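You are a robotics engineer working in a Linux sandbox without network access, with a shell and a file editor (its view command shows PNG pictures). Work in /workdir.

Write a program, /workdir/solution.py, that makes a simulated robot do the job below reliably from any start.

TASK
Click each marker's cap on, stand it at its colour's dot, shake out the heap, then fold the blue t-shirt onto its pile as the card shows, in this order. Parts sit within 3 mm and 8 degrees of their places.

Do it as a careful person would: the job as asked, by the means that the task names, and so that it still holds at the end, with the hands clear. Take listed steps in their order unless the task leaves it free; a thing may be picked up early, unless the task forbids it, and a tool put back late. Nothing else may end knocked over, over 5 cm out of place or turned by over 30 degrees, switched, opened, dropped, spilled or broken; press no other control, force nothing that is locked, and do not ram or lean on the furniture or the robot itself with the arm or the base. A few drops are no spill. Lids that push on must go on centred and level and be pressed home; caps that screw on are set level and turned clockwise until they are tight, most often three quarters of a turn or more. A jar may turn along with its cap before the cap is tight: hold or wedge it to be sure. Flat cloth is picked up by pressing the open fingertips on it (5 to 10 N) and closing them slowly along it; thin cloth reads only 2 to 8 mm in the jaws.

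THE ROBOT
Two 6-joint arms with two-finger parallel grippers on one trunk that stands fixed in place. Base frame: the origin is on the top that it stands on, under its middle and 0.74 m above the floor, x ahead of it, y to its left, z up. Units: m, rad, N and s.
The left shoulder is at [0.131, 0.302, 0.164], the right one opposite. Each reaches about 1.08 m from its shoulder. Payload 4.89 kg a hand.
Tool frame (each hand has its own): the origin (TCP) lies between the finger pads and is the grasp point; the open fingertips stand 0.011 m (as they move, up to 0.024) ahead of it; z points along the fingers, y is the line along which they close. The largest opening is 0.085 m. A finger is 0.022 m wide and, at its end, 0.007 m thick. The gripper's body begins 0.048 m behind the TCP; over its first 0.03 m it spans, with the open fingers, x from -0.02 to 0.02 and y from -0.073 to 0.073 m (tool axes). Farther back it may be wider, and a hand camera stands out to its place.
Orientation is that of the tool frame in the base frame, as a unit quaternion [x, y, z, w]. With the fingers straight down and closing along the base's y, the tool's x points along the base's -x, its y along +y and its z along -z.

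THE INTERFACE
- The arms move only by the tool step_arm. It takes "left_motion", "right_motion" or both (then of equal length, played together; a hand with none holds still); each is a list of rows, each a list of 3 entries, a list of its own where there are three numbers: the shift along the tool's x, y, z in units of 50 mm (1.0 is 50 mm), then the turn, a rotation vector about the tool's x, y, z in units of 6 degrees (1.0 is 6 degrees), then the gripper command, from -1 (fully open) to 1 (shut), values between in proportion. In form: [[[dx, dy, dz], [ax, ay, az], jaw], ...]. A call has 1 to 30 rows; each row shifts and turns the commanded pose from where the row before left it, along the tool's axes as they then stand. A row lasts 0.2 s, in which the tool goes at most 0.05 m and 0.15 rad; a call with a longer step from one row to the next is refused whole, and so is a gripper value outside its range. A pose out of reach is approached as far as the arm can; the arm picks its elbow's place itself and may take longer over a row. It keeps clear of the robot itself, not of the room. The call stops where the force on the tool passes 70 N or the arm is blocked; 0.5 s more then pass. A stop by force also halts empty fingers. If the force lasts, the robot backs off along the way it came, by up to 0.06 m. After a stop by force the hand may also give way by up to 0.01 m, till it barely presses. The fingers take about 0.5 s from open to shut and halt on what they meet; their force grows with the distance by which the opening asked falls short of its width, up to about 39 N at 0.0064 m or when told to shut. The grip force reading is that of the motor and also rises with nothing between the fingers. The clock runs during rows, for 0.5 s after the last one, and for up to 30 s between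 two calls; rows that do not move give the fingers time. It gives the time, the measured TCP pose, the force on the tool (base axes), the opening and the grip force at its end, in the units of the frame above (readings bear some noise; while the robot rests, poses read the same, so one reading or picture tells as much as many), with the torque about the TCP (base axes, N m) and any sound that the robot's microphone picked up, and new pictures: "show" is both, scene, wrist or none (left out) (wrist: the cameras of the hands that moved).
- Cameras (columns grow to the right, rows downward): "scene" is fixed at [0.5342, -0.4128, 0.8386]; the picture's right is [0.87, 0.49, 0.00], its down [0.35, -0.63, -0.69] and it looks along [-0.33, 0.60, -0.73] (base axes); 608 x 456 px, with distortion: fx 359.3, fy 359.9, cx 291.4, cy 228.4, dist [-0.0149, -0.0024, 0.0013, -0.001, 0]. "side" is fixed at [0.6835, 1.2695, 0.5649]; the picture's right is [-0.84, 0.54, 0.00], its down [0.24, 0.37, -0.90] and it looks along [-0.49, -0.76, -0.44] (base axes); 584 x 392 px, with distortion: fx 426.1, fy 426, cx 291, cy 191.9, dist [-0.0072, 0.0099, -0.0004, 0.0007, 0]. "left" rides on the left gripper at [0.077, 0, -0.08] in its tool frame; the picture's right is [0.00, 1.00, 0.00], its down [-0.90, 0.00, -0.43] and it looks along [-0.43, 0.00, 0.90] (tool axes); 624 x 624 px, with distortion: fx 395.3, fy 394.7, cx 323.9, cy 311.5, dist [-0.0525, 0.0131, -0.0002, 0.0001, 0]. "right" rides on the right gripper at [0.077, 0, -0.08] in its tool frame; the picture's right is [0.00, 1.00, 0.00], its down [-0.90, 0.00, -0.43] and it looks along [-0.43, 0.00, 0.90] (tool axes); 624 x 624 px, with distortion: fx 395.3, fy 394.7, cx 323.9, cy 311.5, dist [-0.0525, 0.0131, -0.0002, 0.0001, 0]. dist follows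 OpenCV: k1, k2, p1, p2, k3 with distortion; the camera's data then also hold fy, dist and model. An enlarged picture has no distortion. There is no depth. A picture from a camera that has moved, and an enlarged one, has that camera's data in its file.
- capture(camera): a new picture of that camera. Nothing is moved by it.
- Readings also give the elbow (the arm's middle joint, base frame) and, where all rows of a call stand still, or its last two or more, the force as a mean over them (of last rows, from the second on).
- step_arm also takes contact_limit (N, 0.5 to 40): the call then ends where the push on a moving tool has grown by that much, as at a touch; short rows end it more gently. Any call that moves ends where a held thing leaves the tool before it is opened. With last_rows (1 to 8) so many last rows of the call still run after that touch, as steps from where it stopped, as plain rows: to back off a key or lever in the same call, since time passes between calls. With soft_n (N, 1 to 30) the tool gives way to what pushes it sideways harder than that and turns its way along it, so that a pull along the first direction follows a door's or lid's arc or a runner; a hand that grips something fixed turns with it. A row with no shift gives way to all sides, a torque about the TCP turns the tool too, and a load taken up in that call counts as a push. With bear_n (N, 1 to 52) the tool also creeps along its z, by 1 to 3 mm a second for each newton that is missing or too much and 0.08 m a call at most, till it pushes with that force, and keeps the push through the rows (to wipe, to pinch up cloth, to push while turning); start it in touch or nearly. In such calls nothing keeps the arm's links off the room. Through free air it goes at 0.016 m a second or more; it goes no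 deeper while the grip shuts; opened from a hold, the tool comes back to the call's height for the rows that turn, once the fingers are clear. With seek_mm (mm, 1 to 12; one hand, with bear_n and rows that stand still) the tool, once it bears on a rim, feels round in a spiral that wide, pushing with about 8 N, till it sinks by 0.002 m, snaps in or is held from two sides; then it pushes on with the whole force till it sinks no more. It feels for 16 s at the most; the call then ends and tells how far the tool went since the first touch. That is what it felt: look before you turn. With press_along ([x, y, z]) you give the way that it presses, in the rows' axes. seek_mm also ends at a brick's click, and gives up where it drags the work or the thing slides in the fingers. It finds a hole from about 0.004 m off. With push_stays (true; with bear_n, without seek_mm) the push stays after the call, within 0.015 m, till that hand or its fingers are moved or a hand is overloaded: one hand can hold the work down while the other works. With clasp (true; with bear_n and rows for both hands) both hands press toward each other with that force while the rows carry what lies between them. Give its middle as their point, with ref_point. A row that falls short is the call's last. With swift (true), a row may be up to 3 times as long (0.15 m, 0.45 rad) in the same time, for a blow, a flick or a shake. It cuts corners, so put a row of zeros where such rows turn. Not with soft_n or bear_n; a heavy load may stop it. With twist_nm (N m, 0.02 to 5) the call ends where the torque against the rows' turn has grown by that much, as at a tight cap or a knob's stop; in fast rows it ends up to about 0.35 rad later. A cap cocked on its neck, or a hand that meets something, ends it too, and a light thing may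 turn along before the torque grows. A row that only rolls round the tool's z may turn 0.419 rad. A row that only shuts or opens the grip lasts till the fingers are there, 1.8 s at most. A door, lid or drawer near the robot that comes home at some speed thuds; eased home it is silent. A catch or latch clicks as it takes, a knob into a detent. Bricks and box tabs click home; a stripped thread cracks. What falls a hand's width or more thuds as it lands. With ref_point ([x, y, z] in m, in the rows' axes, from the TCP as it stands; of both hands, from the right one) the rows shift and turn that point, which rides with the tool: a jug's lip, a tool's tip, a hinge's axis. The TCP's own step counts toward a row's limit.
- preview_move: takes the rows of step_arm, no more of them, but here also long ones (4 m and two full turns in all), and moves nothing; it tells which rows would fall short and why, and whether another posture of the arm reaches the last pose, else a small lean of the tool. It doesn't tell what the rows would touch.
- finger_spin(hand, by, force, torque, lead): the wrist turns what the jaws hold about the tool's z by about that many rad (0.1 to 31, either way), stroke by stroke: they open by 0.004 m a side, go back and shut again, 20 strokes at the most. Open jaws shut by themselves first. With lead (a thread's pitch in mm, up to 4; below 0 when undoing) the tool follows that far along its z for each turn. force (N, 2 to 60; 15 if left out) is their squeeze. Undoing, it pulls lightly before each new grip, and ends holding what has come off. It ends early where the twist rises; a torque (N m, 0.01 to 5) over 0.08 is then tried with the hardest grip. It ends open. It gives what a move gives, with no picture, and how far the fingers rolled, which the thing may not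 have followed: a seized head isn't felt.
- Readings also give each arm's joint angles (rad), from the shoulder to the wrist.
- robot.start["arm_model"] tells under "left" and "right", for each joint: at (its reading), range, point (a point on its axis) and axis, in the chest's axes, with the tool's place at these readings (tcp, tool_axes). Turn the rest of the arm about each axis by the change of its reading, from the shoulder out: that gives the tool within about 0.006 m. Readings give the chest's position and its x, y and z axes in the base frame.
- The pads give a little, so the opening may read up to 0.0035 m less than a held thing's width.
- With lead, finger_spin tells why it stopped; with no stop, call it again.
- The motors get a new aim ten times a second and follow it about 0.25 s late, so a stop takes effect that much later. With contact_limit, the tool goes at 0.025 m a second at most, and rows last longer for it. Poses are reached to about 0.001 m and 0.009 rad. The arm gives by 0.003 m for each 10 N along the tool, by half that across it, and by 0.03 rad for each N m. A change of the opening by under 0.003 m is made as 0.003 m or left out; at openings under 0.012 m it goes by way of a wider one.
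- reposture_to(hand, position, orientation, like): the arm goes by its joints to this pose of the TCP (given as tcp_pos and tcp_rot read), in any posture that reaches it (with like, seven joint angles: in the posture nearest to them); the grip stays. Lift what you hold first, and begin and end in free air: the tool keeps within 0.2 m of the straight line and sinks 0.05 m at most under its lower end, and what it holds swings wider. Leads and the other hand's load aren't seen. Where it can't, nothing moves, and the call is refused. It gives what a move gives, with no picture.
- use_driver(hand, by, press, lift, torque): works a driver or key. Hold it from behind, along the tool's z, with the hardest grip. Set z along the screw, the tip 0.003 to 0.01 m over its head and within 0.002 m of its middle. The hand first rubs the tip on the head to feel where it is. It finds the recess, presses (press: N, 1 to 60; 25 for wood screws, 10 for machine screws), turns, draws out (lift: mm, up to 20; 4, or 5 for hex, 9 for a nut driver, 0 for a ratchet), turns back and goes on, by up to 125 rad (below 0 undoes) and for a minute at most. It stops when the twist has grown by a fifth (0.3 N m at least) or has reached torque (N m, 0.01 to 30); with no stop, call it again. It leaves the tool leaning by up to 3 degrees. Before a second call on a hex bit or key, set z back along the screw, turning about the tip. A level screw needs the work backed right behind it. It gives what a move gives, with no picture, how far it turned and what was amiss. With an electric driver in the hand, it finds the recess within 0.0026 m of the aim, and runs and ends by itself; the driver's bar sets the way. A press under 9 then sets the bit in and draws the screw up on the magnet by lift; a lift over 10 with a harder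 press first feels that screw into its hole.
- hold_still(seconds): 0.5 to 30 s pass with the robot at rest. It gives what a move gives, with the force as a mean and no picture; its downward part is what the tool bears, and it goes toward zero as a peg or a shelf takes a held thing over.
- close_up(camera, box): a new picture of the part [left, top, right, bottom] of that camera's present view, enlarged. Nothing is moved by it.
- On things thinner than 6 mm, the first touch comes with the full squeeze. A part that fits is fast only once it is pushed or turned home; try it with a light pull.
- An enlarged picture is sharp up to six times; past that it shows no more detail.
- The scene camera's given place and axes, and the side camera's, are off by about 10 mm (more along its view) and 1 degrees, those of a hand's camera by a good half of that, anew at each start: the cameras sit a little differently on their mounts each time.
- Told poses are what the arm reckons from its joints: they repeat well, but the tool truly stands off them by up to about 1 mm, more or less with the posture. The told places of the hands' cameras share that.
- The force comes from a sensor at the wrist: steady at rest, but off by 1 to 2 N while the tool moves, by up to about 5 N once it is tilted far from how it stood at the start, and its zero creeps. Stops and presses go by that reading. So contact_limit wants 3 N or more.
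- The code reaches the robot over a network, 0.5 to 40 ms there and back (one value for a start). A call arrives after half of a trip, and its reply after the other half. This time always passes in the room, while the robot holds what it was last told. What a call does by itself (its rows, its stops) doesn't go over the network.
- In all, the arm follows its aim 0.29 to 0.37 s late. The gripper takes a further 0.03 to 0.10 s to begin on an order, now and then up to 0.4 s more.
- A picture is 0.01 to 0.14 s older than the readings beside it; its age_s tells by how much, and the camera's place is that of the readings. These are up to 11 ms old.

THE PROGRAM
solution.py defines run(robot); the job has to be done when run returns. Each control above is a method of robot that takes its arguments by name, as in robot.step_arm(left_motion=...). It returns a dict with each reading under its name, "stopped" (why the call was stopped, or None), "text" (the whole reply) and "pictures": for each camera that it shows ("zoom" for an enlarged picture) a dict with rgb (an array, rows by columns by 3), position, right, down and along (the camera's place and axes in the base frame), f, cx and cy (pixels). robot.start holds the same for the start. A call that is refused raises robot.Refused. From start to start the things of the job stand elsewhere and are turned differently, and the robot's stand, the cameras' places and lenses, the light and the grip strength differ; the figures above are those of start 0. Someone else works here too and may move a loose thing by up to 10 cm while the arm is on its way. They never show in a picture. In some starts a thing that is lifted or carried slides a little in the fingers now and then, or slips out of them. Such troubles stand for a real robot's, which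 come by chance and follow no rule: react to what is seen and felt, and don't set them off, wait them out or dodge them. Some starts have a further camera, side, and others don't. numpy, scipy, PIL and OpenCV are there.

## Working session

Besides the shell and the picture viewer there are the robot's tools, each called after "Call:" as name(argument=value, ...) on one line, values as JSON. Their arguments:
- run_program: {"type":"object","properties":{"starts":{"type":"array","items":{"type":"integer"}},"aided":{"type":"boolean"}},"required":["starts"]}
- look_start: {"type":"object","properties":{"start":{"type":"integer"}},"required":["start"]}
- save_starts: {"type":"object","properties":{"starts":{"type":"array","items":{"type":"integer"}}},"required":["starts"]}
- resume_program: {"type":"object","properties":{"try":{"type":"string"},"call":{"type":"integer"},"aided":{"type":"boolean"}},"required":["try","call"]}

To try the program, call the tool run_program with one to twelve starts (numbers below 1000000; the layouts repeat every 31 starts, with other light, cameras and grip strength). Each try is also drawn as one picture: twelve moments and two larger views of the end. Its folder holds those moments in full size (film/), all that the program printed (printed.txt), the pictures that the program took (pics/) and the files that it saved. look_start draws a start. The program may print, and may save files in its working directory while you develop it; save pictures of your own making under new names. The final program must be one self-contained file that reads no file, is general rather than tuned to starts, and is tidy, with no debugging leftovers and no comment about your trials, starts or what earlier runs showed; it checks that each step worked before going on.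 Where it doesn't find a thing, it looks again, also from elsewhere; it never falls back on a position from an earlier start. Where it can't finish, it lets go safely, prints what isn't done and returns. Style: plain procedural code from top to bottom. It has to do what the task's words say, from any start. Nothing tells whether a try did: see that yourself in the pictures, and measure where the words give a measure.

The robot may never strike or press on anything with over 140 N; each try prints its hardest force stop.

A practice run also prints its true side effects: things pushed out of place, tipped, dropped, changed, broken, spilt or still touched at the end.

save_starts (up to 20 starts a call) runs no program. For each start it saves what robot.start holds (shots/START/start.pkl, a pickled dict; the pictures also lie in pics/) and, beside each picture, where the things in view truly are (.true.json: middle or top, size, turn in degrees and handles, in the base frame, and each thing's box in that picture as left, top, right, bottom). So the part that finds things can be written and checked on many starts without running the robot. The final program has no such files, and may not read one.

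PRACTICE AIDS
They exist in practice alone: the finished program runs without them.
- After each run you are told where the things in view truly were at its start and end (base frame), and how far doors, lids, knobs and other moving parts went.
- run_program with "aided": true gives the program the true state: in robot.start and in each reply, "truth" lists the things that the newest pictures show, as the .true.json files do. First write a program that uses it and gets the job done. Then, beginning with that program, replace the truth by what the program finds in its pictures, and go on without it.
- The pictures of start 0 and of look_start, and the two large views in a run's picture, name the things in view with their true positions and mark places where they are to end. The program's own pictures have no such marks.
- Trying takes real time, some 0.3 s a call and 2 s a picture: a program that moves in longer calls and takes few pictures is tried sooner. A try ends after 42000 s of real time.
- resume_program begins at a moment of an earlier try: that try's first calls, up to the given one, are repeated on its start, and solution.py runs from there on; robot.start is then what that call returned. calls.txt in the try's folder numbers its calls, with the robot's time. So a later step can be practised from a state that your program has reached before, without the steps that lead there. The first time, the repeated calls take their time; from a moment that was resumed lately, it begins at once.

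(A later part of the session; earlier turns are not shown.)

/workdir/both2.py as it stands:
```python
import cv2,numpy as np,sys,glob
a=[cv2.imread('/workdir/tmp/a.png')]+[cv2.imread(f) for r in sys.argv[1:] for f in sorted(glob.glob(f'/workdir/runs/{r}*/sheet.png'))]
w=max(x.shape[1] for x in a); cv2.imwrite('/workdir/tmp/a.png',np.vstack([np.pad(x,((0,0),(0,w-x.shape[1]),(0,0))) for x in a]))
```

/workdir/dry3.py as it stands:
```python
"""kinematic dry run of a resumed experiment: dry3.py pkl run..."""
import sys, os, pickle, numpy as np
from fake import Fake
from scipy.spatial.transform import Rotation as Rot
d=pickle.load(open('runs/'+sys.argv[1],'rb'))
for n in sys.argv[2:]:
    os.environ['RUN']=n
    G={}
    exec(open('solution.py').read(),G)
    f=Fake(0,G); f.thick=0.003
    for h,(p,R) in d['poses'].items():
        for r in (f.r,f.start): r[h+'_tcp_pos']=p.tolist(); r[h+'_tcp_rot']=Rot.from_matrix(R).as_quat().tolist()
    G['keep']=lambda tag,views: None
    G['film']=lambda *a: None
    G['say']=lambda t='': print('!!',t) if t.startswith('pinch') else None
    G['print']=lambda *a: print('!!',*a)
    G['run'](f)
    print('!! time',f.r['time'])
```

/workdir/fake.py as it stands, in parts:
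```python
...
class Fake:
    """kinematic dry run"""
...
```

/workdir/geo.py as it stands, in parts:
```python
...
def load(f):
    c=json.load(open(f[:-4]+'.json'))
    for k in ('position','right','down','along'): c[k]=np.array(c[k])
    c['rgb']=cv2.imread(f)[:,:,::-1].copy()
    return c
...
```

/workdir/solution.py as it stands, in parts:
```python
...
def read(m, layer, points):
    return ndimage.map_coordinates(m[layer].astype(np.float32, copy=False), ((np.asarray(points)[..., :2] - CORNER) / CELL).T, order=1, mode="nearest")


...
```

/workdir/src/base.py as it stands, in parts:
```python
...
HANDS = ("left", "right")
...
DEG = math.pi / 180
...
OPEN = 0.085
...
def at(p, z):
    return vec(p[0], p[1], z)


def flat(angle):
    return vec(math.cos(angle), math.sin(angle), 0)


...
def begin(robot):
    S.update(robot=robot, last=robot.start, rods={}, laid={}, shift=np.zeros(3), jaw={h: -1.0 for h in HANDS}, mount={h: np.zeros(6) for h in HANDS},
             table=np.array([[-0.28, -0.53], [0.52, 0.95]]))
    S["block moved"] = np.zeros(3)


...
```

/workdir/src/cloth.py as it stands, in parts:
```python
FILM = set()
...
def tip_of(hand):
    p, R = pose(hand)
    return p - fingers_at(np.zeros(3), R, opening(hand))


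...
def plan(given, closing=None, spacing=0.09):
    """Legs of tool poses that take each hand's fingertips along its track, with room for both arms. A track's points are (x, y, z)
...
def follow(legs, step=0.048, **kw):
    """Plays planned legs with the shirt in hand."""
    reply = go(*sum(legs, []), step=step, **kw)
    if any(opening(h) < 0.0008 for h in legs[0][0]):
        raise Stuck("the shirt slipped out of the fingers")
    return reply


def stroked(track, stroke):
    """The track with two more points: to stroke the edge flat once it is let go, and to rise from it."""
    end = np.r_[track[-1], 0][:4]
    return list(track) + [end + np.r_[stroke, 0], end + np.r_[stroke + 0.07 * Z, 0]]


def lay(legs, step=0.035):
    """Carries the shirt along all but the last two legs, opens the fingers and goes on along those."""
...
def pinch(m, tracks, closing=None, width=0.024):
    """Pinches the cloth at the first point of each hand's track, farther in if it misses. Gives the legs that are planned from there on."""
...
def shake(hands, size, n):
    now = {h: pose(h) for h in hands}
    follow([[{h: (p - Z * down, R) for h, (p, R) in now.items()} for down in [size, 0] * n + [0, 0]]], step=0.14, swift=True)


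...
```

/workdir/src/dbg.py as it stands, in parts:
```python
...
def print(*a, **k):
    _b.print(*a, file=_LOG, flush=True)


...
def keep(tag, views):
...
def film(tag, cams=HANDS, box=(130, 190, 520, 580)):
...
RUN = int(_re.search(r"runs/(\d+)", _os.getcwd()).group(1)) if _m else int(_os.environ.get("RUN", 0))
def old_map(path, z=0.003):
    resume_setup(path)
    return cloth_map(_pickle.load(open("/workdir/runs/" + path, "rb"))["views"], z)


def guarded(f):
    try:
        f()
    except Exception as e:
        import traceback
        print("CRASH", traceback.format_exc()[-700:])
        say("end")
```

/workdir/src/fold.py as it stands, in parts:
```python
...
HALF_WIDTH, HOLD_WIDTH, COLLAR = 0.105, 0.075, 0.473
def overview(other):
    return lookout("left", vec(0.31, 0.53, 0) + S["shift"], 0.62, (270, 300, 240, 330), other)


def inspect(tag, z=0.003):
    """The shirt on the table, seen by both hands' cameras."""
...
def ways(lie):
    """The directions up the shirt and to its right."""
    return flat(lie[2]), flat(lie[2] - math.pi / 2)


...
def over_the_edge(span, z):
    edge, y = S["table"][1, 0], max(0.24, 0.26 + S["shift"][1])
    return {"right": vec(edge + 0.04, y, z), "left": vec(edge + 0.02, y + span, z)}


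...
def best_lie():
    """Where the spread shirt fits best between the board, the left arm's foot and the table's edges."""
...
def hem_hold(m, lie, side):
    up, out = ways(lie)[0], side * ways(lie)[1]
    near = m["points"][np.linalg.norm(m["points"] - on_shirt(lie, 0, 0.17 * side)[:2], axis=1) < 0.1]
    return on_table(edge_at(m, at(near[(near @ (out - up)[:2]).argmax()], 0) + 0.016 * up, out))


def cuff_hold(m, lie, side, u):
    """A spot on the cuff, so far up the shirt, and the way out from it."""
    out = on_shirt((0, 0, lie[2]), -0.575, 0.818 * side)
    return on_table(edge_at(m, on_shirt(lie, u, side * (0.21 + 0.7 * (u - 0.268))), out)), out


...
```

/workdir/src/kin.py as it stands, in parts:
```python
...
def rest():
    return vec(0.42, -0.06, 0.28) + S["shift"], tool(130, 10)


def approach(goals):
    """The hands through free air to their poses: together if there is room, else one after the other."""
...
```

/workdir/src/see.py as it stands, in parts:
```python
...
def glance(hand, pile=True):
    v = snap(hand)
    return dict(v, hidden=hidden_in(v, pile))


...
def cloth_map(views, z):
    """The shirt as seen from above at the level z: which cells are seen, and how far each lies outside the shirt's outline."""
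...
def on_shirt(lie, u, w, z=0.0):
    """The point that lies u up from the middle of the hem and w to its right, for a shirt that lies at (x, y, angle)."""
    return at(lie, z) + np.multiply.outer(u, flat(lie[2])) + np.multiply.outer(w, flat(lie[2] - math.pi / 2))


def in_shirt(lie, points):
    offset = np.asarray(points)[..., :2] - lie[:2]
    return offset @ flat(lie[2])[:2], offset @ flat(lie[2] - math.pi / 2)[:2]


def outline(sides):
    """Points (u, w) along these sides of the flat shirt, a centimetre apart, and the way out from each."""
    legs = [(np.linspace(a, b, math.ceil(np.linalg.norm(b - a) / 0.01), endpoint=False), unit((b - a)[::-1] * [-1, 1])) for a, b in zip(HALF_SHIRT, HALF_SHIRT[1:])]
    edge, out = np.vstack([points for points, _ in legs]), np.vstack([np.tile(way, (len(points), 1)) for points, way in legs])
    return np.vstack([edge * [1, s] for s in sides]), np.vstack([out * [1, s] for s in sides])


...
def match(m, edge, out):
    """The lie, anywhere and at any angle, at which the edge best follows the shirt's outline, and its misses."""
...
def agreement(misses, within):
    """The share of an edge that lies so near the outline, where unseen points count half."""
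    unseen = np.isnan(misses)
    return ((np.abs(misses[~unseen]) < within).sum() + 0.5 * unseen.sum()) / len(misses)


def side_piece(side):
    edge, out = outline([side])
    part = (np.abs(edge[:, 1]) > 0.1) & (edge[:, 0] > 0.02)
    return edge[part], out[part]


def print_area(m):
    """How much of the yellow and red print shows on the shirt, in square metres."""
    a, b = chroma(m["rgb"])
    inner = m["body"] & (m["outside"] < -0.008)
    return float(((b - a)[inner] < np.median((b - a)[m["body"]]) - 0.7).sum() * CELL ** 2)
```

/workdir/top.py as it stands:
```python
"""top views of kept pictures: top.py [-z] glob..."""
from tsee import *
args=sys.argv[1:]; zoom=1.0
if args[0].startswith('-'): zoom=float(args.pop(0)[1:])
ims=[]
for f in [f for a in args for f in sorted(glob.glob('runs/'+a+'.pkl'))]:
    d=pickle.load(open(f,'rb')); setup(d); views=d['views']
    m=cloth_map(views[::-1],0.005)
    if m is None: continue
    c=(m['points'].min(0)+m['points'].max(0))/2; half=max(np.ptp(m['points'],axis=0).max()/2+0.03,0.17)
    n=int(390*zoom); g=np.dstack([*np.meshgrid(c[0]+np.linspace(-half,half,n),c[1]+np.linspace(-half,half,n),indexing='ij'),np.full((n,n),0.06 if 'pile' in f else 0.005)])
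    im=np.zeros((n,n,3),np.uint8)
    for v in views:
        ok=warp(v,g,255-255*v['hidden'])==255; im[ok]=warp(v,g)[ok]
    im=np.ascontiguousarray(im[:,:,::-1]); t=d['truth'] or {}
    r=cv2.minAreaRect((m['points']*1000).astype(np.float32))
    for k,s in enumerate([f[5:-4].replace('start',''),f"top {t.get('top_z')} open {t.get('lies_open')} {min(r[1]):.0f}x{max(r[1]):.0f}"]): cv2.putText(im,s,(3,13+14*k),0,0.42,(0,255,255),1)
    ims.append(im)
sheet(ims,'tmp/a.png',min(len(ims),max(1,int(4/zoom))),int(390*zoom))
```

View /workdir/tmp/a.png

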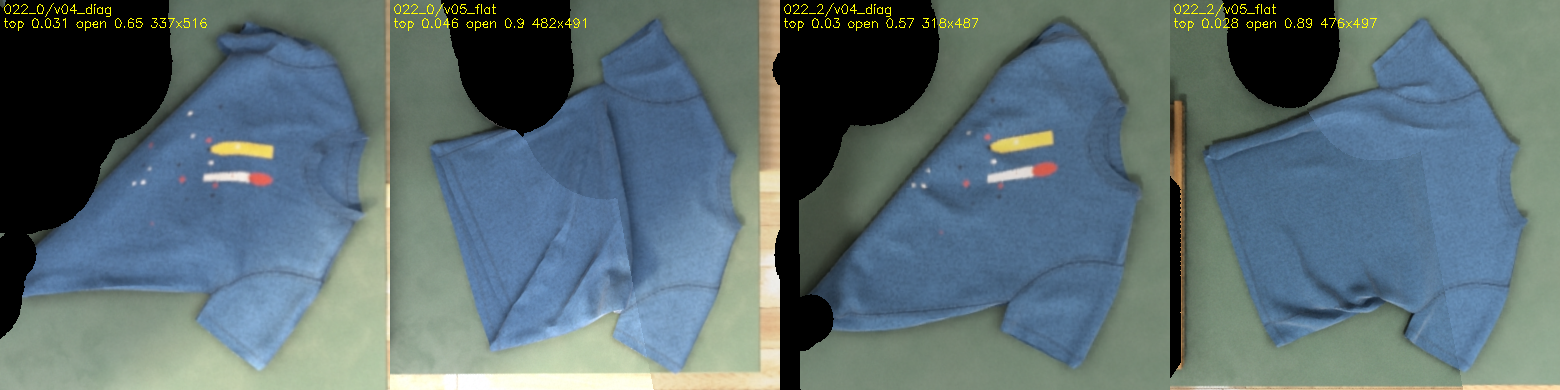

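```bash
cd /workdir && cat > src/f2.py <<'E'

VARS = {44: dict(src="022_start0/v04_diag.pkl", long=0.345, rise=0.10), 45: dict(src="022_start2/v04_diag.pkl", long=0.345, rise=0.10),
        46: dict(src="022_start0/v04_diag.pkl", long=0.365, rise=0.075), 47: dict(src="022_start2/v04_diag.pkl", long=0.365, rise=0.075)}


def spread(m, lie, side):
    """Lifts the shirt by the hem corner and the sleeve of this side, shakes it and draws it flat over the table's front edge."""
    spots, goal = {"left": cuff_hold(m, lie, side, 0.345)[0]}, best_lie()
    up, out = ways(goal)
    def both(right, along, slope):
        return {"right": right, "left": right + V["long"] * along + V["rise"] * (math.sin(slope * DEG) * Z - math.cos(slope * DEG) * out)}
    first = over_the_edge(0, 0.37)["right"]
    hang = both(first, flat(93 * DEG), 90)
    pinch(m, {h: [spot, at(spot, 0.22), hang[h]] for h, spot in spots.items()})
    follow(plan({h: [at(tip_of(h), 0.22), hang[h]] for h in HANDS}))
    shake(HANDS, 0.09, 2)
    film("hang", [("scene", (0, 0, 456, 456))])
    end = on_shirt(goal, 0.012, -0.162)
    stops = [both(at(first, 0.14), flat(95 * DEG), 90), both(at(end + 0.33 * out, 0.10), up, 60), both(at(end + 0.2 * out, 0.06), up, 25), both(at(end + 0.06 * out, 0.035), up, 8), both(at(end, 0.007), up, 0)]
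    lay(plan({h: stroked([s[h] for s in stops], -0.03 * out) for h in HANDS}), 0.048)


def run(robot):
    global V
    begin(robot)
    V = VARS[RUN]
    def job():
        m = old_map(V["src"], 0.003)
        (lie, miss), side = max([(match(m, *side_piece(s)), s) for s in (1, -1)], key=lambda r: agreement(r[0][1], 0.008))
        spread(m, lie, side)
        m = inspect("flat")
        lie, miss = match(m, *outline([1, -1]))
        print("flat", best_lie(), lie, agreement(miss, 0.012), print_area(m))
    guarded(job)
E
./mk.sh base.py kin.py cam.py dbg.py rods.py markers.py cloth.py see.py fold.py f2.py; python dry3.py 022_start0/v04_diag.pkl 44 46; python dry3.py 022_start2/v04_diag.pkl 45
```

```text
!! pinch left [0.441 0.617 0.001] [263.   0.] cost 0
!! call 6 (22 rows) close {('left', 'other'): (0.002, 16), ('right', 'other'): (0.002, 16)} {'left': [0.02, 0.61, 0.03], 'right': [0.18, 0.29, 0.03]}
!! CRASH Traceback (most recent call last):
  File "<string>", line 571, in guarded
  File "<string>", line 1396, in job
  File "<string>", line 1183, in match
TypeError: 'NoneType' object is not subscriptable

!! time 28.1
!! pinch left [0.441 0.617 0.001] [263.   0.] cost 0
!! CRASH Traceback (most recent call last):
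  File "<string>", line 571, in guarded
  File "<string>", line 1396, in job
  File "<string>", line 1183, in match
TypeError: 'NoneType' object is not subscriptable

!! time 29.1
!! pinch left [0.445 0.671 0.001] [278.   0.] cost 0
!! CRASH Traceback (most recent call last):
  File "<string>", line 571, in guarded
  File "<string>", line 1396, in job
  File "<string>", line 1183, in match
TypeError: 'NoneType' object is not subscriptable

!! time 29.8
```

Call:
resume_program(try="022_start0", call=44, aided=true)

```text
start 0: the program ran to its end; ended at 124 s after 14 calls; force stops 0; side effects: none; picture: runs/044_start0/film.png
truly, at the start (base frame, m): red marker middle [0.34, -0.121, 0.017], turned 105.0 degrees; yellow marker middle [0.45, -0.121, 0.017], turned 105.0 degrees; green marker middle [0.285, -0.121, 0.017], turned 105.0 degrees; purple marker middle [0.395, -0.121, 0.017], turned 105.0 degrees; red marker cap middle [0.172, -0.002, 0.019], turned 171.0 degrees; yellow marker cap middle [0.1, -0.115, 0.019], turned -92.0 degrees; green marker cap middle [0.25, -0.17, 0.019], turned -82.0 degrees; purple marker cap middle [0.097, -0.161, 0.019], turned 22.0 degrees; blue t-shirt middle [0.051, 0.949, -0.005], its own corners (two of the hem, then the upper outer ends) [[0.031, 0.87, -0.038], [0.028, 0.948, -0.039], [0.151, 0.946, -0.039], [-0.032, 0.903, -0.037]], the middle of its top edge [0.12, 1.029, -0.038], 17% lying open; folded blue t-shirt middle [0.35, 0.081, 0.04], turned 91.0 degrees; folded blue t-shirt middle [0.342, 0.076, 0.019], turned 89.0 degrees; class board middle [0.285, -0.002, 0.011], turned 90.0 degrees
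truly, at the end (base frame, m): red marker middle [0.34, -0.121, 0.017], turned 105.0 degrees; yellow marker middle [0.45, -0.121, 0.017], turned 105.0 degrees; green marker middle [0.285, -0.121, 0.017], turned 105.0 degrees; purple marker middle [0.395, -0.121, 0.017], turned 105.0 degrees; red marker cap middle [0.172, -0.002, 0.019], turned 171.0 degrees; yellow marker cap middle [0.1, -0.115, 0.019], turned -92.0 degrees; green marker cap middle [0.25, -0.17, 0.019], turned -82.0 degrees; purple marker cap middle [0.097, -0.161, 0.019], turned 22.0 degrees; blue t-shirt middle [0.294, 0.543, 0.004], its own corners (two of the hem, then the upper outer ends) [[0.489, 0.323, 0.006], [0.19, 0.282, 0.004], [0.009, 0.609, 0.007], [0.534, 0.712, 0.0]], the middle of its top edge [0.254, 0.745, 0.002], 93% lying open; folded blue t-shirt middle [0.35, 0.081, 0.04], turned 91.0 degrees
```

Call:
resume_program(try="022_start2", call=45, aided=true)

```text
start 2: the program ran to its end; ended at 132 s after 13 calls; force stops 0; side effects: none; picture: runs/045_start2/film.png
truly, at the start (base frame, m): red marker middle [0.39, -0.071, 0.017], turned 105.0 degrees; yellow marker middle [0.5, -0.071, 0.017], turned 105.0 degrees; green marker middle [0.335, -0.071, 0.017], turned 105.0 degrees; purple marker middle [0.445, -0.071, 0.017], turned 105.0 degrees; red marker cap middle [0.225, 0.04, 0.019], turned -49.0 degrees; yellow marker cap middle [0.143, 0.018, 0.019], turned 164.0 degrees; green marker cap middle [0.289, -0.096, 0.019], turned 138.0 degrees; purple marker cap middle [0.189, -0.084, 0.019], turned 59.0 degrees; blue t-shirt middle [0.11, 1.012, -0.005], its own corners (two of the hem, then the upper outer ends) [[0.102, 0.932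, -0.038], [0.088, 1.009, -0.039], [0.21, 1.023, -0.039], [0.034, 0.956, -0.037]], the middle of its top edge [0.168, 1.102, -0.038], 17% lying open; folded blue t-shirt middle [0.4, 0.131, 0.04], turned 91.0 degrees; folded blue t-shirt middle [0.392, 0.126, 0.019], turned 89.0 degrees; class board middle [0.335, 0.048, 0.011], turned 90.0 degrees; marker block middle [0.177, 0.158, 0.029], turned 90.0 degrees
truly, at the end (base frame, m): red marker middle [0.39, -0.071, 0.017], turned 105.0 degrees; yellow marker middle [0.5, -0.071, 0.017], turned 105.0 degrees; green marker middle [0.335, -0.071, 0.017], turned 105.0 degrees; purple marker middle [0.445, -0.071, 0.017], turned 105.0 degrees; red marker cap middle [0.225, 0.04, 0.019], turned -49.0 degrees; yellow marker cap middle [0.143, 0.018, 0.019], turned 164.0 degrees; green marker cap middle [0.289, -0.096, 0.019], turned 138.0 degrees; purple marker cap middle [0.189, -0.084, 0.019], turned 59.0 degrees; blue t-shirt middle [0.322, 0.545, 0.005], its own corners (two of the hem, then the upper outer ends) [[0.467, 0.326, 0.002], [0.22, 0.324, 0.013], [0.042, 0.612, 0.007], [0.566, 0.677, 0.009]], the middle of its top edge [0.295, 0.738, 0.002], 83% lying open; folded blue t-shirt middle [0.4, 0.131, 0.04], turned 91.0 degrees; folded blue t-shirt middle [0.392, 0.126, 0.019], turned 89.0 degrees; marker block middle [0.177, 0.158, 0.029], turned 90.0 degrees
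```

Call:
resume_program(try="022_start0", call=44, aided=true)

```text
start 0: the program ran to its end; ended at 124 s after 14 calls; force stops 0; side effects: none; picture: runs/046_start0/film.png
truly, at the start (base frame, m): red marker middle [0.34, -0.121, 0.017], turned 105.0 degrees; yellow marker middle [0.45, -0.121, 0.017], turned 105.0 degrees; green marker middle [0.285, -0.121, 0.017], turned 105.0 degrees; purple marker middle [0.395, -0.121, 0.017], turned 105.0 degrees; red marker cap middle [0.172, -0.002, 0.019], turned 171.0 degrees; yellow marker cap middle [0.1, -0.115, 0.019], turned -92.0 degrees; green marker cap middle [0.25, -0.17, 0.019], turned -82.0 degrees; purple marker cap middle [0.097, -0.161, 0.019], turned 22.0 degrees; blue t-shirt middle [0.051, 0.949, -0.005], its own corners (two of the hem, then the upper outer ends) [[0.031, 0.87, -0.038], [0.028, 0.948, -0.039], [0.151, 0.946, -0.039], [-0.032, 0.903, -0.037]], the middle of its top edge [0.12, 1.029, -0.038], 17% lying open; folded blue t-shirt middle [0.35, 0.081, 0.04], turned 91.0 degrees; folded blue t-shirt middle [0.342, 0.076, 0.019], turned 89.0 degrees; class board middle [0.285, -0.002, 0.011], turned 90.0 degrees
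truly, at the end (base frame, m): red marker middle [0.34, -0.121, 0.017], turned 105.0 degrees; yellow marker middle [0.45, -0.121, 0.017], turned 105.0 degrees; green marker middle [0.285, -0.121, 0.017], turned 105.0 degrees; purple marker middle [0.395, -0.121, 0.017], turned 105.0 degrees; red marker cap middle [0.172, -0.002, 0.019], turned 171.0 degrees; yellow marker cap middle [0.1, -0.115, 0.019], turned -92.0 degrees; green marker cap middle [0.25, -0.17, 0.019], turned -82.0 degrees; purple marker cap middle [0.097, -0.161, 0.019], turned 22.0 degrees; blue t-shirt middle [0.308, 0.554, 0.003], its own corners (two of the hem, then the upper outer ends) [[0.501, 0.329, 0.002], [0.189, 0.303, 0.003], [0.025, 0.632, 0.01], [0.545, 0.709, -0.024]], the middle of its top edge [0.273, 0.767, 0.002], 96% lying open; folded blue t-shirt middle [0.35, 0.081, 0.04], turned 91.0 degrees
```

Call:
resume_program(try="022_start2", call=45, aided=true)

```text
start 2: the program ran to its end; ended at 132 s after 13 calls; force stops 0; side effects: none; picture: runs/047_start2/film.png
truly, at the start (base frame, m): red marker middle [0.39, -0.071, 0.017], turned 105.0 degrees; yellow marker middle [0.5, -0.071, 0.017], turned 105.0 degrees; green marker middle [0.335, -0.071, 0.017], turned 105.0 degrees; purple marker middle [0.445, -0.071, 0.017], turned 105.0 degrees; red marker cap middle [0.225, 0.04, 0.019], turned -49.0 degrees; yellow marker cap middle [0.143, 0.018, 0.019], turned 164.0 degrees; green marker cap middle [0.289, -0.096, 0.019], turned 138.0 degrees; purple marker cap middle [0.189, -0.084, 0.019], turned 59.0 degrees; blue t-shirt middle [0.11, 1.012, -0.005], its own corners (two of the hem, then the upper outer ends) [[0.102, 0.932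, -0.038], [0.088, 1.009, -0.039], [0.21, 1.023, -0.039], [0.034, 0.956, -0.037]], the middle of its top edge [0.168, 1.102, -0.038], 17% lying open; folded blue t-shirt middle [0.4, 0.131, 0.04], turned 91.0 degrees; folded blue t-shirt middle [0.392, 0.126, 0.019], turned 89.0 degrees; class board middle [0.335, 0.048, 0.011], turned 90.0 degrees; marker block middle [0.177, 0.158, 0.029], turned 90.0 degrees
truly, at the end (base frame, m): red marker middle [0.39, -0.071, 0.017], turned 105.0 degrees; yellow marker middle [0.5, -0.071, 0.017], turned 105.0 degrees; green marker middle [0.335, -0.071, 0.017], turned 105.0 degrees; purple marker middle [0.445, -0.071, 0.017], turned 105.0 degrees; red marker cap middle [0.225, 0.04, 0.019], turned -49.0 degrees; yellow marker cap middle [0.143, 0.018, 0.019], turned 164.0 degrees; green marker cap middle [0.289, -0.096, 0.019], turned 138.0 degrees; purple marker cap middle [0.189, -0.084, 0.019], turned 59.0 degrees; blue t-shirt middle [0.335, 0.549, 0.005], its own corners (two of the hem, then the upper outer ends) [[0.47, 0.323, 0.003], [0.22, 0.322, 0.012], [0.062, 0.642, 0.007], [0.586, 0.661, 0.005]], the middle of its top edge [0.323, 0.748, 0.002], 85% lying open; folded blue t-shirt middle [0.4, 0.131, 0.04], turned 91.0 degrees; folded blue t-shirt middle [0.392, 0.126, 0.019], turned 89.0 degrees; marker block middle [0.177, 0.158, 0.029], turned 90.0 degrees
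```

```bash
cd /workdir && grep -h "^flat\|CRASH\|Stuck" runs/04[4-7]*/log.txt | cut -c1-200; python top.py -1.0 '04[4-7]*/v*'
```

```text
flat [0.346 0.31  1.78 ] [0.341 0.296 1.765] 0.8289473684210527 0.0
flat [0.398 0.34  1.85 ] [0.35  0.282 1.694] 0.5421052631578948 0.0
flat [0.346 0.31  1.78 ] [0.343 0.305 1.725] 0.9473684210526315 0.0
flat [0.398 0.34  1.85 ] [0.343 0.287 1.618] 0.5473684210526316 0.0
```

View /workdir/tmp/a.png

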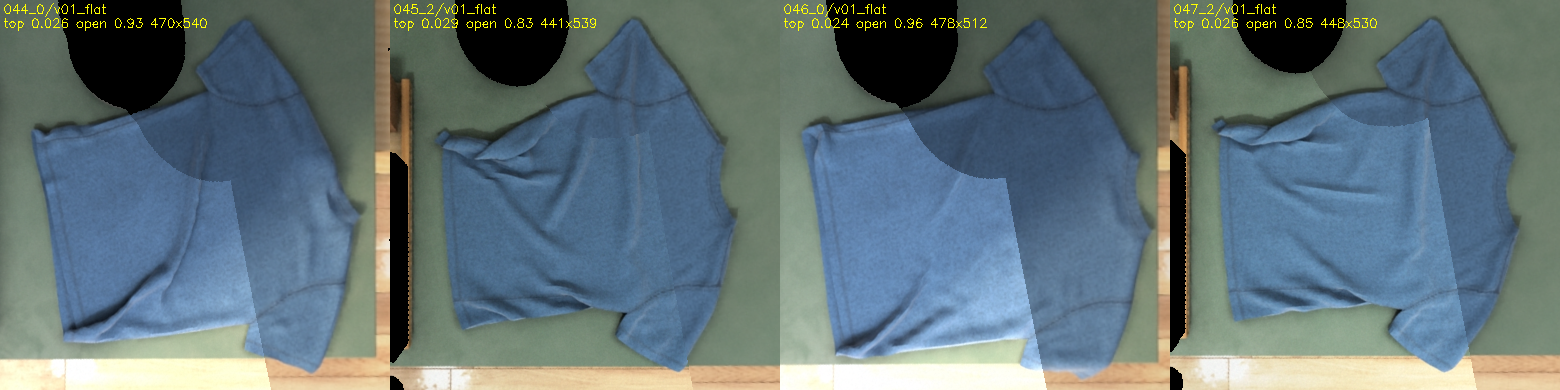

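```bash
cd /workdir && tail -n1 runs/046_start0/calls.txt; cat > src/f3.py <<'E'

VARS = {48: dict(src="046_start0/v01_flat.pkl", cuff=0.33, turn=70, apex=0.92, more=0.004, pull=0.008, film=HANDS),
        49: dict(src="046_start0/v01_flat.pkl", cuff=0.315, turn=70, apex=1.1, more=0.0, pull=0.015)}


def fold_side(m, lie, side):
    up, out = ways(lie)[0], side * ways(lie)[1]
    cuff, off_cuff = cuff_hold(m, lie, side, V["cuff"])
    tracks = {}
    for hand, spot, turn, pull, stroke in [("right", hem_hold(m, lie, side), 0, -0.5 * V["pull"], -out), ("left", cuff, V["turn"] * side, V["pull"], off_cuff - 2 * (off_cuff @ out) * out)]:
        flap = side * in_shirt(lie, spot)[1] - HALF_WIDTH + V["more"]
        print(hand, in_shirt(lie, spot), flap)
        arc = [np.r_[spot - across * flap * out + pull * up + (0.007 * across + high * flap) * Z, turn * across / 2] for across, high in [(1, V["apex"]), (2, 0)]]
        tracks[hand] = [spot] + stroked(arc, 0.03 * stroke)
    lay(pinch(m, tracks, {"right": out, "left": off_cuff}), 0.025)


def run(robot):
    global V
    begin(robot)
    V = VARS[RUN]
    def job():
        m = old_map(V["src"], 0.003)
        FILM.update(V.get("film", ()))
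        lie, miss = match(m, *outline([1, -1]))
        fold_side(m, lie, -1)
        approach({"left": overview(rest()), "right": (*rest(), OPEN)})
        views = [glance("left")]
        keep("one", views)
        if _LOG:
            m = cloth_map(views, 0.003)
        fold_side(m, lie, 1)
        inspect("strip")
    guarded(job)
E
./mk.sh base.py kin.py cam.py dbg.py rods.py markers.py cloth.py see.py fold.py f3.py; python dry3.py 046_start0/v01_flat.pkl 48 49
```

```text
58 123.8 s capture
!! right (np.float64(0.015793561825081327), np.float64(-0.16708584910504976)) 0.06608584910504976
!! left (np.float64(0.33114999999999994), np.float64(-0.251764)) 0.150764
!! pinch right [0.176 0.295 0.001] [299.   0.] left [0.043 0.594 0.001] [114. -30.] cost 16
!! right (np.float64(0.01825749147440141), np.float64(0.16012825525831187)) 0.059128255258311876
!! left (np.float64(0.34715429552989363), np.float64(0.2208483617023202)) 0.1198483617023202
!! pinch right [0.498 0.348 0.001] [99.  0.] left [0.508 0.682 0.001] [64. -0.] cost 1
!! time 50.8
!! right (np.float64(0.015793561825081327), np.float64(-0.16708584910504976)) 0.06208584910504976
!! left (np.float64(0.3173), np.float64(-0.23962799999999992)) 0.13462799999999991
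!! pinch right [0.176 0.295 0.001] [299. -15.] left [0.058 0.582 0.001] [114. -30.] cost 18
!! right (np.float64(0.01825749147440141), np.float64(0.16012825525831187)) 0.05512825525831187
!! left (np.float64(0.32697972926152785), np.float64(0.21770757566484766)) 0.11270757566484767
!! pinch right [0.498 0.348 0.001] [99.  0.] left [0.508 0.662 0.001] [244.  -0.] cost 1
!! time 38.8
```

Call:
resume_program(try="046_start0", call=58, aided=true)

```text
start 0: the program ran to its end; ended at 143 s after 9 calls; force stops 0; side effects: class tee is still touched; picture: runs/048_start0/film.png
truly, at the start (base frame, m): red marker middle [0.34, -0.121, 0.017], turned 105.0 degrees; yellow marker middle [0.45, -0.121, 0.017], turned 105.0 degrees; green marker middle [0.285, -0.121, 0.017], turned 105.0 degrees; purple marker middle [0.395, -0.121, 0.017], turned 105.0 degrees; red marker cap middle [0.172, -0.002, 0.019], turned 171.0 degrees; yellow marker cap middle [0.1, -0.115, 0.019], turned -92.0 degrees; green marker cap middle [0.25, -0.17, 0.019], turned -82.0 degrees; purple marker cap middle [0.097, -0.161, 0.019], turned 22.0 degrees; blue t-shirt middle [0.051, 0.949, -0.005], its own corners (two of the hem, then the upper outer ends) [[0.031, 0.87, -0.038], [0.028, 0.948, -0.039], [0.151, 0.946, -0.039], [-0.032, 0.903, -0.037]], the middle of its top edge [0.12, 1.029, -0.038], 17% lying open; folded blue t-shirt middle [0.35, 0.081, 0.04], turned 91.0 degrees; folded blue t-shirt middle [0.342, 0.076, 0.019], turned 89.0 degrees; class board middle [0.285, -0.002, 0.011], turned 90.0 degrees
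truly, at the end (base frame, m): red marker middle [0.34, -0.121, 0.017], turned 105.0 degrees; yellow marker middle [0.45, -0.121, 0.017], turned 105.0 degrees; green marker middle [0.285, -0.121, 0.017], turned 105.0 degrees; purple marker middle [0.395, -0.121, 0.017], turned 105.0 degrees; red marker cap middle [0.172, -0.002, 0.019], turned 171.0 degrees; yellow marker cap middle [0.1, -0.115, 0.019], turned -92.0 degrees; green marker cap middle [0.25, -0.17, 0.019], turned -82.0 degrees; purple marker cap middle [0.097, -0.161, 0.019], turned 22.0 degrees; blue t-shirt middle [0.319, 0.555, 0.017], its own corners (two of the hem, then the upper outer ends) [[0.495, 0.327, 0.002], [0.241, 0.311, 0.051], [0.188, 0.657, 0.15], [0.541, 0.705, -0.021]], the middle of its top edge [0.269, 0.766, 0.002], 78% lying open; marker block middle [0.127, 0.108, 0.029], turned 90.0 degrees; folded blue t-shirt middle [0.35, 0.081, 0.04], turned 91.0 degrees; folded blue t-shirt middle [0.342, 0.076, 0.019], turned 89.0 degrees; class board middle [0.285, -0.002, 0.011], turned 90.0 degrees
```

Call:
resume_program(try="046_start0", call=58, aided=true)

```text
start 0: the program ran to its end; ended at 137 s after 4 calls; force stops 0; side effects: class tee is still touched; picture: runs/049_start0/film.png
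truly, at the start (base frame, m): red marker middle [0.34, -0.121, 0.017], turned 105.0 degrees; yellow marker middle [0.45, -0.121, 0.017], turned 105.0 degrees; green marker middle [0.285, -0.121, 0.017], turned 105.0 degrees; purple marker middle [0.395, -0.121, 0.017], turned 105.0 degrees; red marker cap middle [0.172, -0.002, 0.019], turned 171.0 degrees; yellow marker cap middle [0.1, -0.115, 0.019], turned -92.0 degrees; green marker cap middle [0.25, -0.17, 0.019], turned -82.0 degrees; purple marker cap middle [0.097, -0.161, 0.019], turned 22.0 degrees; blue t-shirt middle [0.051, 0.949, -0.005], its own corners (two of the hem, then the upper outer ends) [[0.031, 0.87, -0.038], [0.028, 0.948, -0.039], [0.151, 0.946, -0.039], [-0.032, 0.903, -0.037]], the middle of its top edge [0.12, 1.029, -0.038], 17% lying open; folded blue t-shirt middle [0.35, 0.081, 0.04], turned 91.0 degrees; folded blue t-shirt middle [0.342, 0.076, 0.019], turned 89.0 degrees; class board middle [0.285, -0.002, 0.011], turned 90.0 degrees
truly, at the end (base frame, m): red marker middle [0.34, -0.121, 0.017], turned 105.0 degrees; yellow marker middle [0.45, -0.121, 0.017], turned 105.0 degrees; green marker middle [0.285, -0.121, 0.017], turned 105.0 degrees; purple marker middle [0.395, -0.121, 0.017], turned 105.0 degrees; red marker cap middle [0.172, -0.002, 0.019], turned 171.0 degrees; yellow marker cap middle [0.1, -0.115, 0.019], turned -92.0 degrees; green marker cap middle [0.25, -0.17, 0.019], turned -82.0 degrees; purple marker cap middle [0.097, -0.161, 0.019], turned 22.0 degrees; blue t-shirt middle [0.318, 0.55, 0.02], its own corners (two of the hem, then the upper outer ends) [[0.489, 0.322, 0.002], [0.251, 0.302, 0.055], [0.173, 0.606, 0.116], [0.541, 0.702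, -0.019]], the middle of its top edge [0.267, 0.764, 0.002], 78% lying open; marker block middle [0.127, 0.108, 0.029], turned 90.0 degrees; folded blue t-shirt middle [0.35, 0.081, 0.04], turned 91.0 degrees; folded blue t-shirt middle [0.342, 0.076, 0.019], turned 89.0 degrees; class board middle [0.285, -0.002, 0.011], turned 90.0 degrees
```

```bash
cd /workdir && grep -h "pinch\|CRASH\|Stuck" runs/04[89]*/log.txt | cut -c1-220; python top.py -1.0 '04[89]*/v*'; python both2.py 048
```

```text
[pinch right [0.177 0.297 0.003] [299.  -0.] left [0.044 0.595 0.002] [114. -30.] cost 16] t=140.1 wall=175 | l [0.043, 0.597, 0.028] F[2.3, 1.3, 12.6] w0.0016 | r [0.177, 0.296, 0.026] F[1.4, 1.5, 9.9] w0.0023
CRASH     ~^^
    lay(pinch(m, tracks, {"right": out, "left": off_cuff}), 0.025)
    raise Stuck("an arm fell short of its goal")
<run_path>.Stuck: an arm fell short of its goal
[pinch right [0.176 0.296 0.002] [299. -15.] left [0.058 0.584 0.002] [114. -30.] cost 18] t=134.3 wall=27 | l [0.057, 0.586, 0.028] F[2.3, 0.9, 15.8] w0.0016 | r [0.174, 0.3, 0.027] F[1.2, 0.8, 7.6] w0.0023
CRASH     ~^^
    lay(pinch(m, tracks, {"right": out, "left": off_cuff}), 0.025)
    raise Stuck("an arm fell short of its goal")
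<run_path>.Stuck: an arm fell short of its goalTraceback (most recent call last):
  File "/workdir/top.py", line 19, in <module>
    sheet(ims,'tmp/a.png',min(len(ims),max(1,int(4/zoom))),int(390*zoom))
    ~~~~~^^^^^^^^^^^^^^^^^^^^^^^^^^^^^^^^^^^^^^^^^^^^^^^^^^^^^^^^^^^^^^^^
  File "/workdir/tools.py", line 11, in sheet
    h=max(i.shape[0] for i in ims)
ValueError: max() iterable argument is empty
```

View /workdir/tmp/a.png

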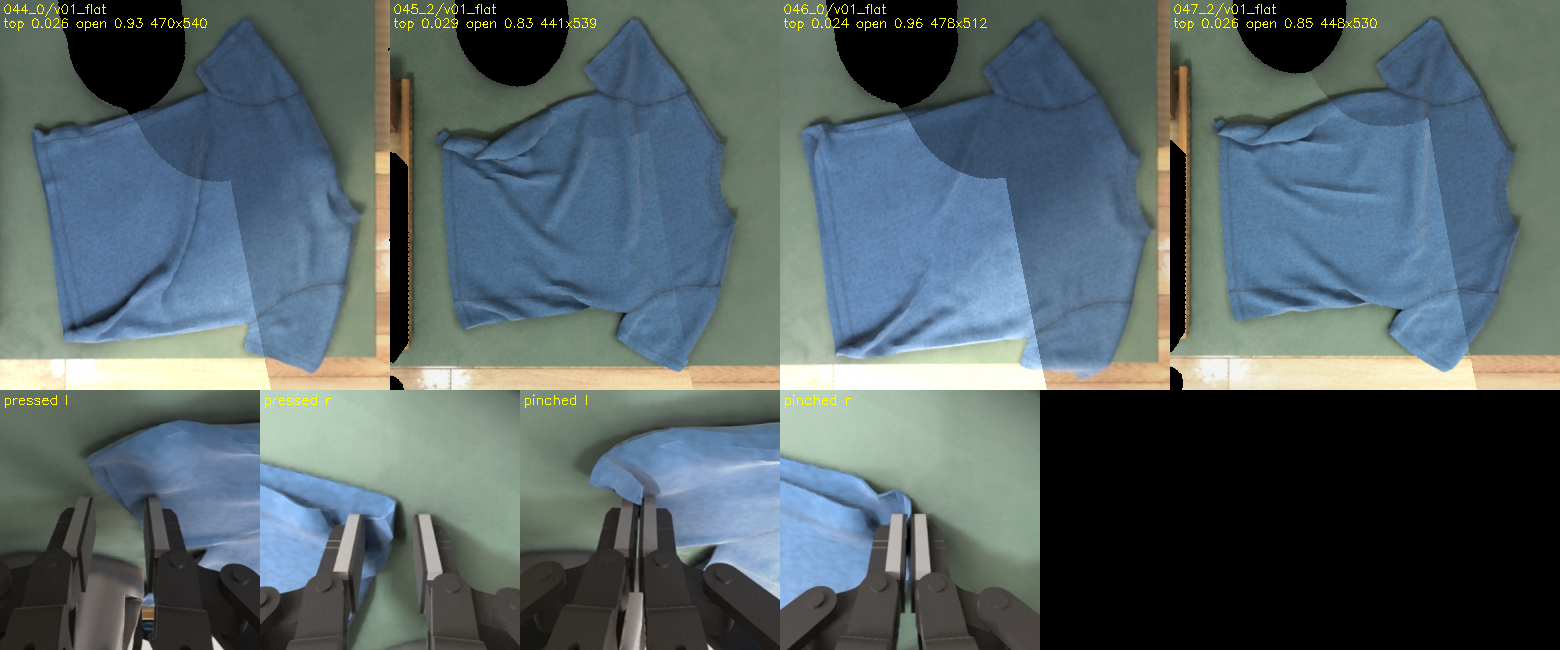

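```bash
cd /workdir && grep -h "##\|\[end" runs/04[89]*/log.txt | cut -c1-520; cat > trace.py <<'E'
import sys, os, pickle, numpy as np
from fake import Fake
from scipy.spatial.transform import Rotation as Rot
np.set_printoptions(precision=3,suppress=True,linewidth=200)
d=pickle.load(open('runs/'+sys.argv[1],'rb')); os.environ['RUN']=sys.argv[2]; want=int(sys.argv[3])
G={}
exec(open('solution.py').read(),G)
f=Fake(0,G); f.thick=0.003
for h,(p,R) in d['poses'].items():
    for r in (f.r,f.start): r[h+'_tcp_pos']=p.tolist(); r[h+'_tcp_rot']=Rot.from_matrix(R).as_quat().tolist()
G['keep']=lambda tag,views: None
G['film']=G['say']=G['print']=lambda *a: None
play=G['play']; n=[0]
def spy(paths,**kw):
    n[0]+=1
    if n[0]==want:
        for h,path in paths.items():
            for k,(p,R,*w) in enumerate(path):
                roll,mg,c=G['arm'](h,p,R)
                itself=G['apart'](c[26:],c[:11],G['GUARD_RADII'][26:],G['GUARD_RADII'][:11])
                print(h,k,p,round(np.degrees(np.arctan2(-R[0,1],R[1,1]))+180),round(np.degrees(np.arcsin(R[2,0]))),'roll %.2f margin %.3f gaps %.3f itself %.3f'%(roll,mg,G['gaps'](mg,c),itself))
    return play(paths,**kw)
G['play']=spy
G['run'](f)
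E
python trace.py 046_start0/v01_flat.pkl 49 4
```

```text
   ## step_arm left hand out of reach, approached as far as the arm can: row 11 (row 11: the arm would meet the other arm; short by 0.013 m and 0.07 rad) [[0.2, 0.625, 0.159, 0.88, 0.476, 0.016, -0.009], [0.25, 0.3, 0.082, 0.905, -0.338, -0.243, -0.087]]
[end] t=142.9 wall=200 | l [0.2, 0.625, 0.159] F[-0.2, -0.1, -0.3] w0.0016 | r [0.25, 0.3, 0.082] F[0.2, 1.3, -0.4] w0.0021
   ## step_arm left hand out of reach, approached as far as the arm can: row 10 (row 10: the arm would meet the other arm; short by 0.012 m and 0.07 rad) [[0.197, 0.617, 0.167, 0.781, 0.624, 0.011, -0.01], [0.246, 0.296, 0.09, 0.903, -0.341, -0.246, -0.087]]
[end] t=136.9 wall=51 | l [0.197, 0.617, 0.167] F[-0.1, -0.2, -0.6] w0.0012 | r [0.246, 0.296, 0.09] F[0.0, 0.9, -0.6] w0.0021
left 0 [0.071 0.588 0.044] 110 -30 roll -2.92 margin 0.076 gaps 0.038 itself 0.043
left 1 [0.086 0.592 0.061] 106 -30 roll -2.94 margin 0.057 gaps 0.028 itself 0.045
left 2 [0.101 0.596 0.078] 102 -30 roll -2.96 margin 0.039 gaps 0.019 itself 0.045
left 3 [0.115 0.598 0.095] 98 -25 roll -2.95 margin 0.052 gaps 0.026 itself 0.040
left 4 [0.13  0.599 0.112] 95 -20 roll -2.94 margin 0.058 gaps 0.029 itself 0.037
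left 5 [0.145 0.601 0.129] 91 -15 roll -2.94 margin 0.055 gaps 0.028 itself 0.039
left 6 [0.159 0.607 0.145] 87 -10 roll -2.93 margin 0.067 gaps 0.033 itself 0.047
left 7 [0.174 0.612 0.162] 83 -5 roll -2.93 margin 0.075 gaps 0.037 itself 0.058
left 8 [0.188 0.617 0.179] 79 0 roll -2.92 margin 0.081 gaps 0.040 itself 0.071
left 9 [0.204 0.621 0.164] 75 5 roll -2.90 margin 0.077 gaps 0.039 itself 0.077
left 10 [0.219 0.625 0.149] 71 10 roll -2.88 margin 0.069 gaps 0.035 itself 0.074
left 11 [0.234 0.629 0.134] 67 15 roll -2.86 margin 0.063 gaps 0.031 itself 0.046
left 12 [0.249 0.631 0.118] 63 15 roll -2.85 margin 0.074 gaps 0.037 itself 0.037
left 13 [0.264 0.633 0.102] 60 15 roll -2.84 margin 0.084 gaps 0.031 itself 0.031
left 14 [0.279 0.635 0.087] 56 15 roll -2.82 margin 0.073 gaps 0.026 itself 0.026
left 15 [0.295 0.637 0.071] 52 15 roll -2.80 margin 0.069 gaps 0.025 itself 0.025
left 16 [0.31  0.639 0.055] 48 15 roll -2.77 margin 0.071 gaps 0.025 itself 0.025
left 17 [0.325 0.641 0.04 ] 44 15 roll -2.75 margin 0.080 gaps 0.029 itself 0.029
right 0 [0.18  0.299 0.035] 299 -15 roll -0.91 margin 0.531 gaps 0.029 itself 0.268
right 1 [0.187 0.3   0.043] 299 -15 roll -0.92 margin 0.533 gaps 0.037 itself 0.268
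right 2 [0.194 0.3   0.051] 299 -15 roll -0.93 margin 0.535 gaps 0.043 itself 0.268
right 3 [0.202 0.298 0.059] 299 -20 roll -0.95 margin 0.521 gaps 0.042 itself 0.268
right 4 [0.21  0.296 0.068] 299 -25 roll -0.97 margin 0.508 gaps 0.040 itself 0.267
right 5 [0.218 0.295 0.076] 299 -30 roll -0.99 margin 0.496 gaps 0.038 itself 0.265
right 6 [0.225 0.295 0.084] 306 -30 roll -1.14 margin 0.510 gaps 0.047 itself 0.268
right 7 [0.233 0.295 0.093] 312 -30 roll -1.28 margin 0.525 gaps 0.057 itself 0.268
right 8 [0.24  0.296 0.101] 319 -30 roll -1.43 margin 0.542 gaps 0.059 itself 0.267
right 9 [0.247 0.297 0.094] 319 -30 roll -1.44 margin 0.545 gaps 0.057 itself 0.267
right 10 [0.253 0.298 0.088] 319 -30 roll -1.45 margin 0.549 gaps 0.056 itself 0.267
right 11 [0.26  0.299 0.081] 319 -30 roll -1.46 margin 0.553 gaps 0.050 itself 0.267
right 12 [0.267 0.3   0.074] 319 -30 roll -1.46 margin 0.556 gaps 0.044 itself 0.267
right 13 [0.274 0.301 0.067] 319 -30 roll -1.47 margin 0.560 gaps 0.039 itself 0.267
right 14 [0.281 0.302 0.06 ] 319 -30 roll -1.48 margin 0.564 gaps 0.033 itself 0.267
right 15 [0.287 0.303 0.053] 319 -30 roll -1.49 margin 0.568 gaps 0.029 itself 0.267
right 16 [0.294 0.304 0.047] 319 -30 roll -1.50 margin 0.572 gaps 0.024 itself 0.267
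right 17 [0.301 0.305 0.04 ] 319 -30 roll -1.50 margin 0.576 gaps 0.021 itself 0.266
```

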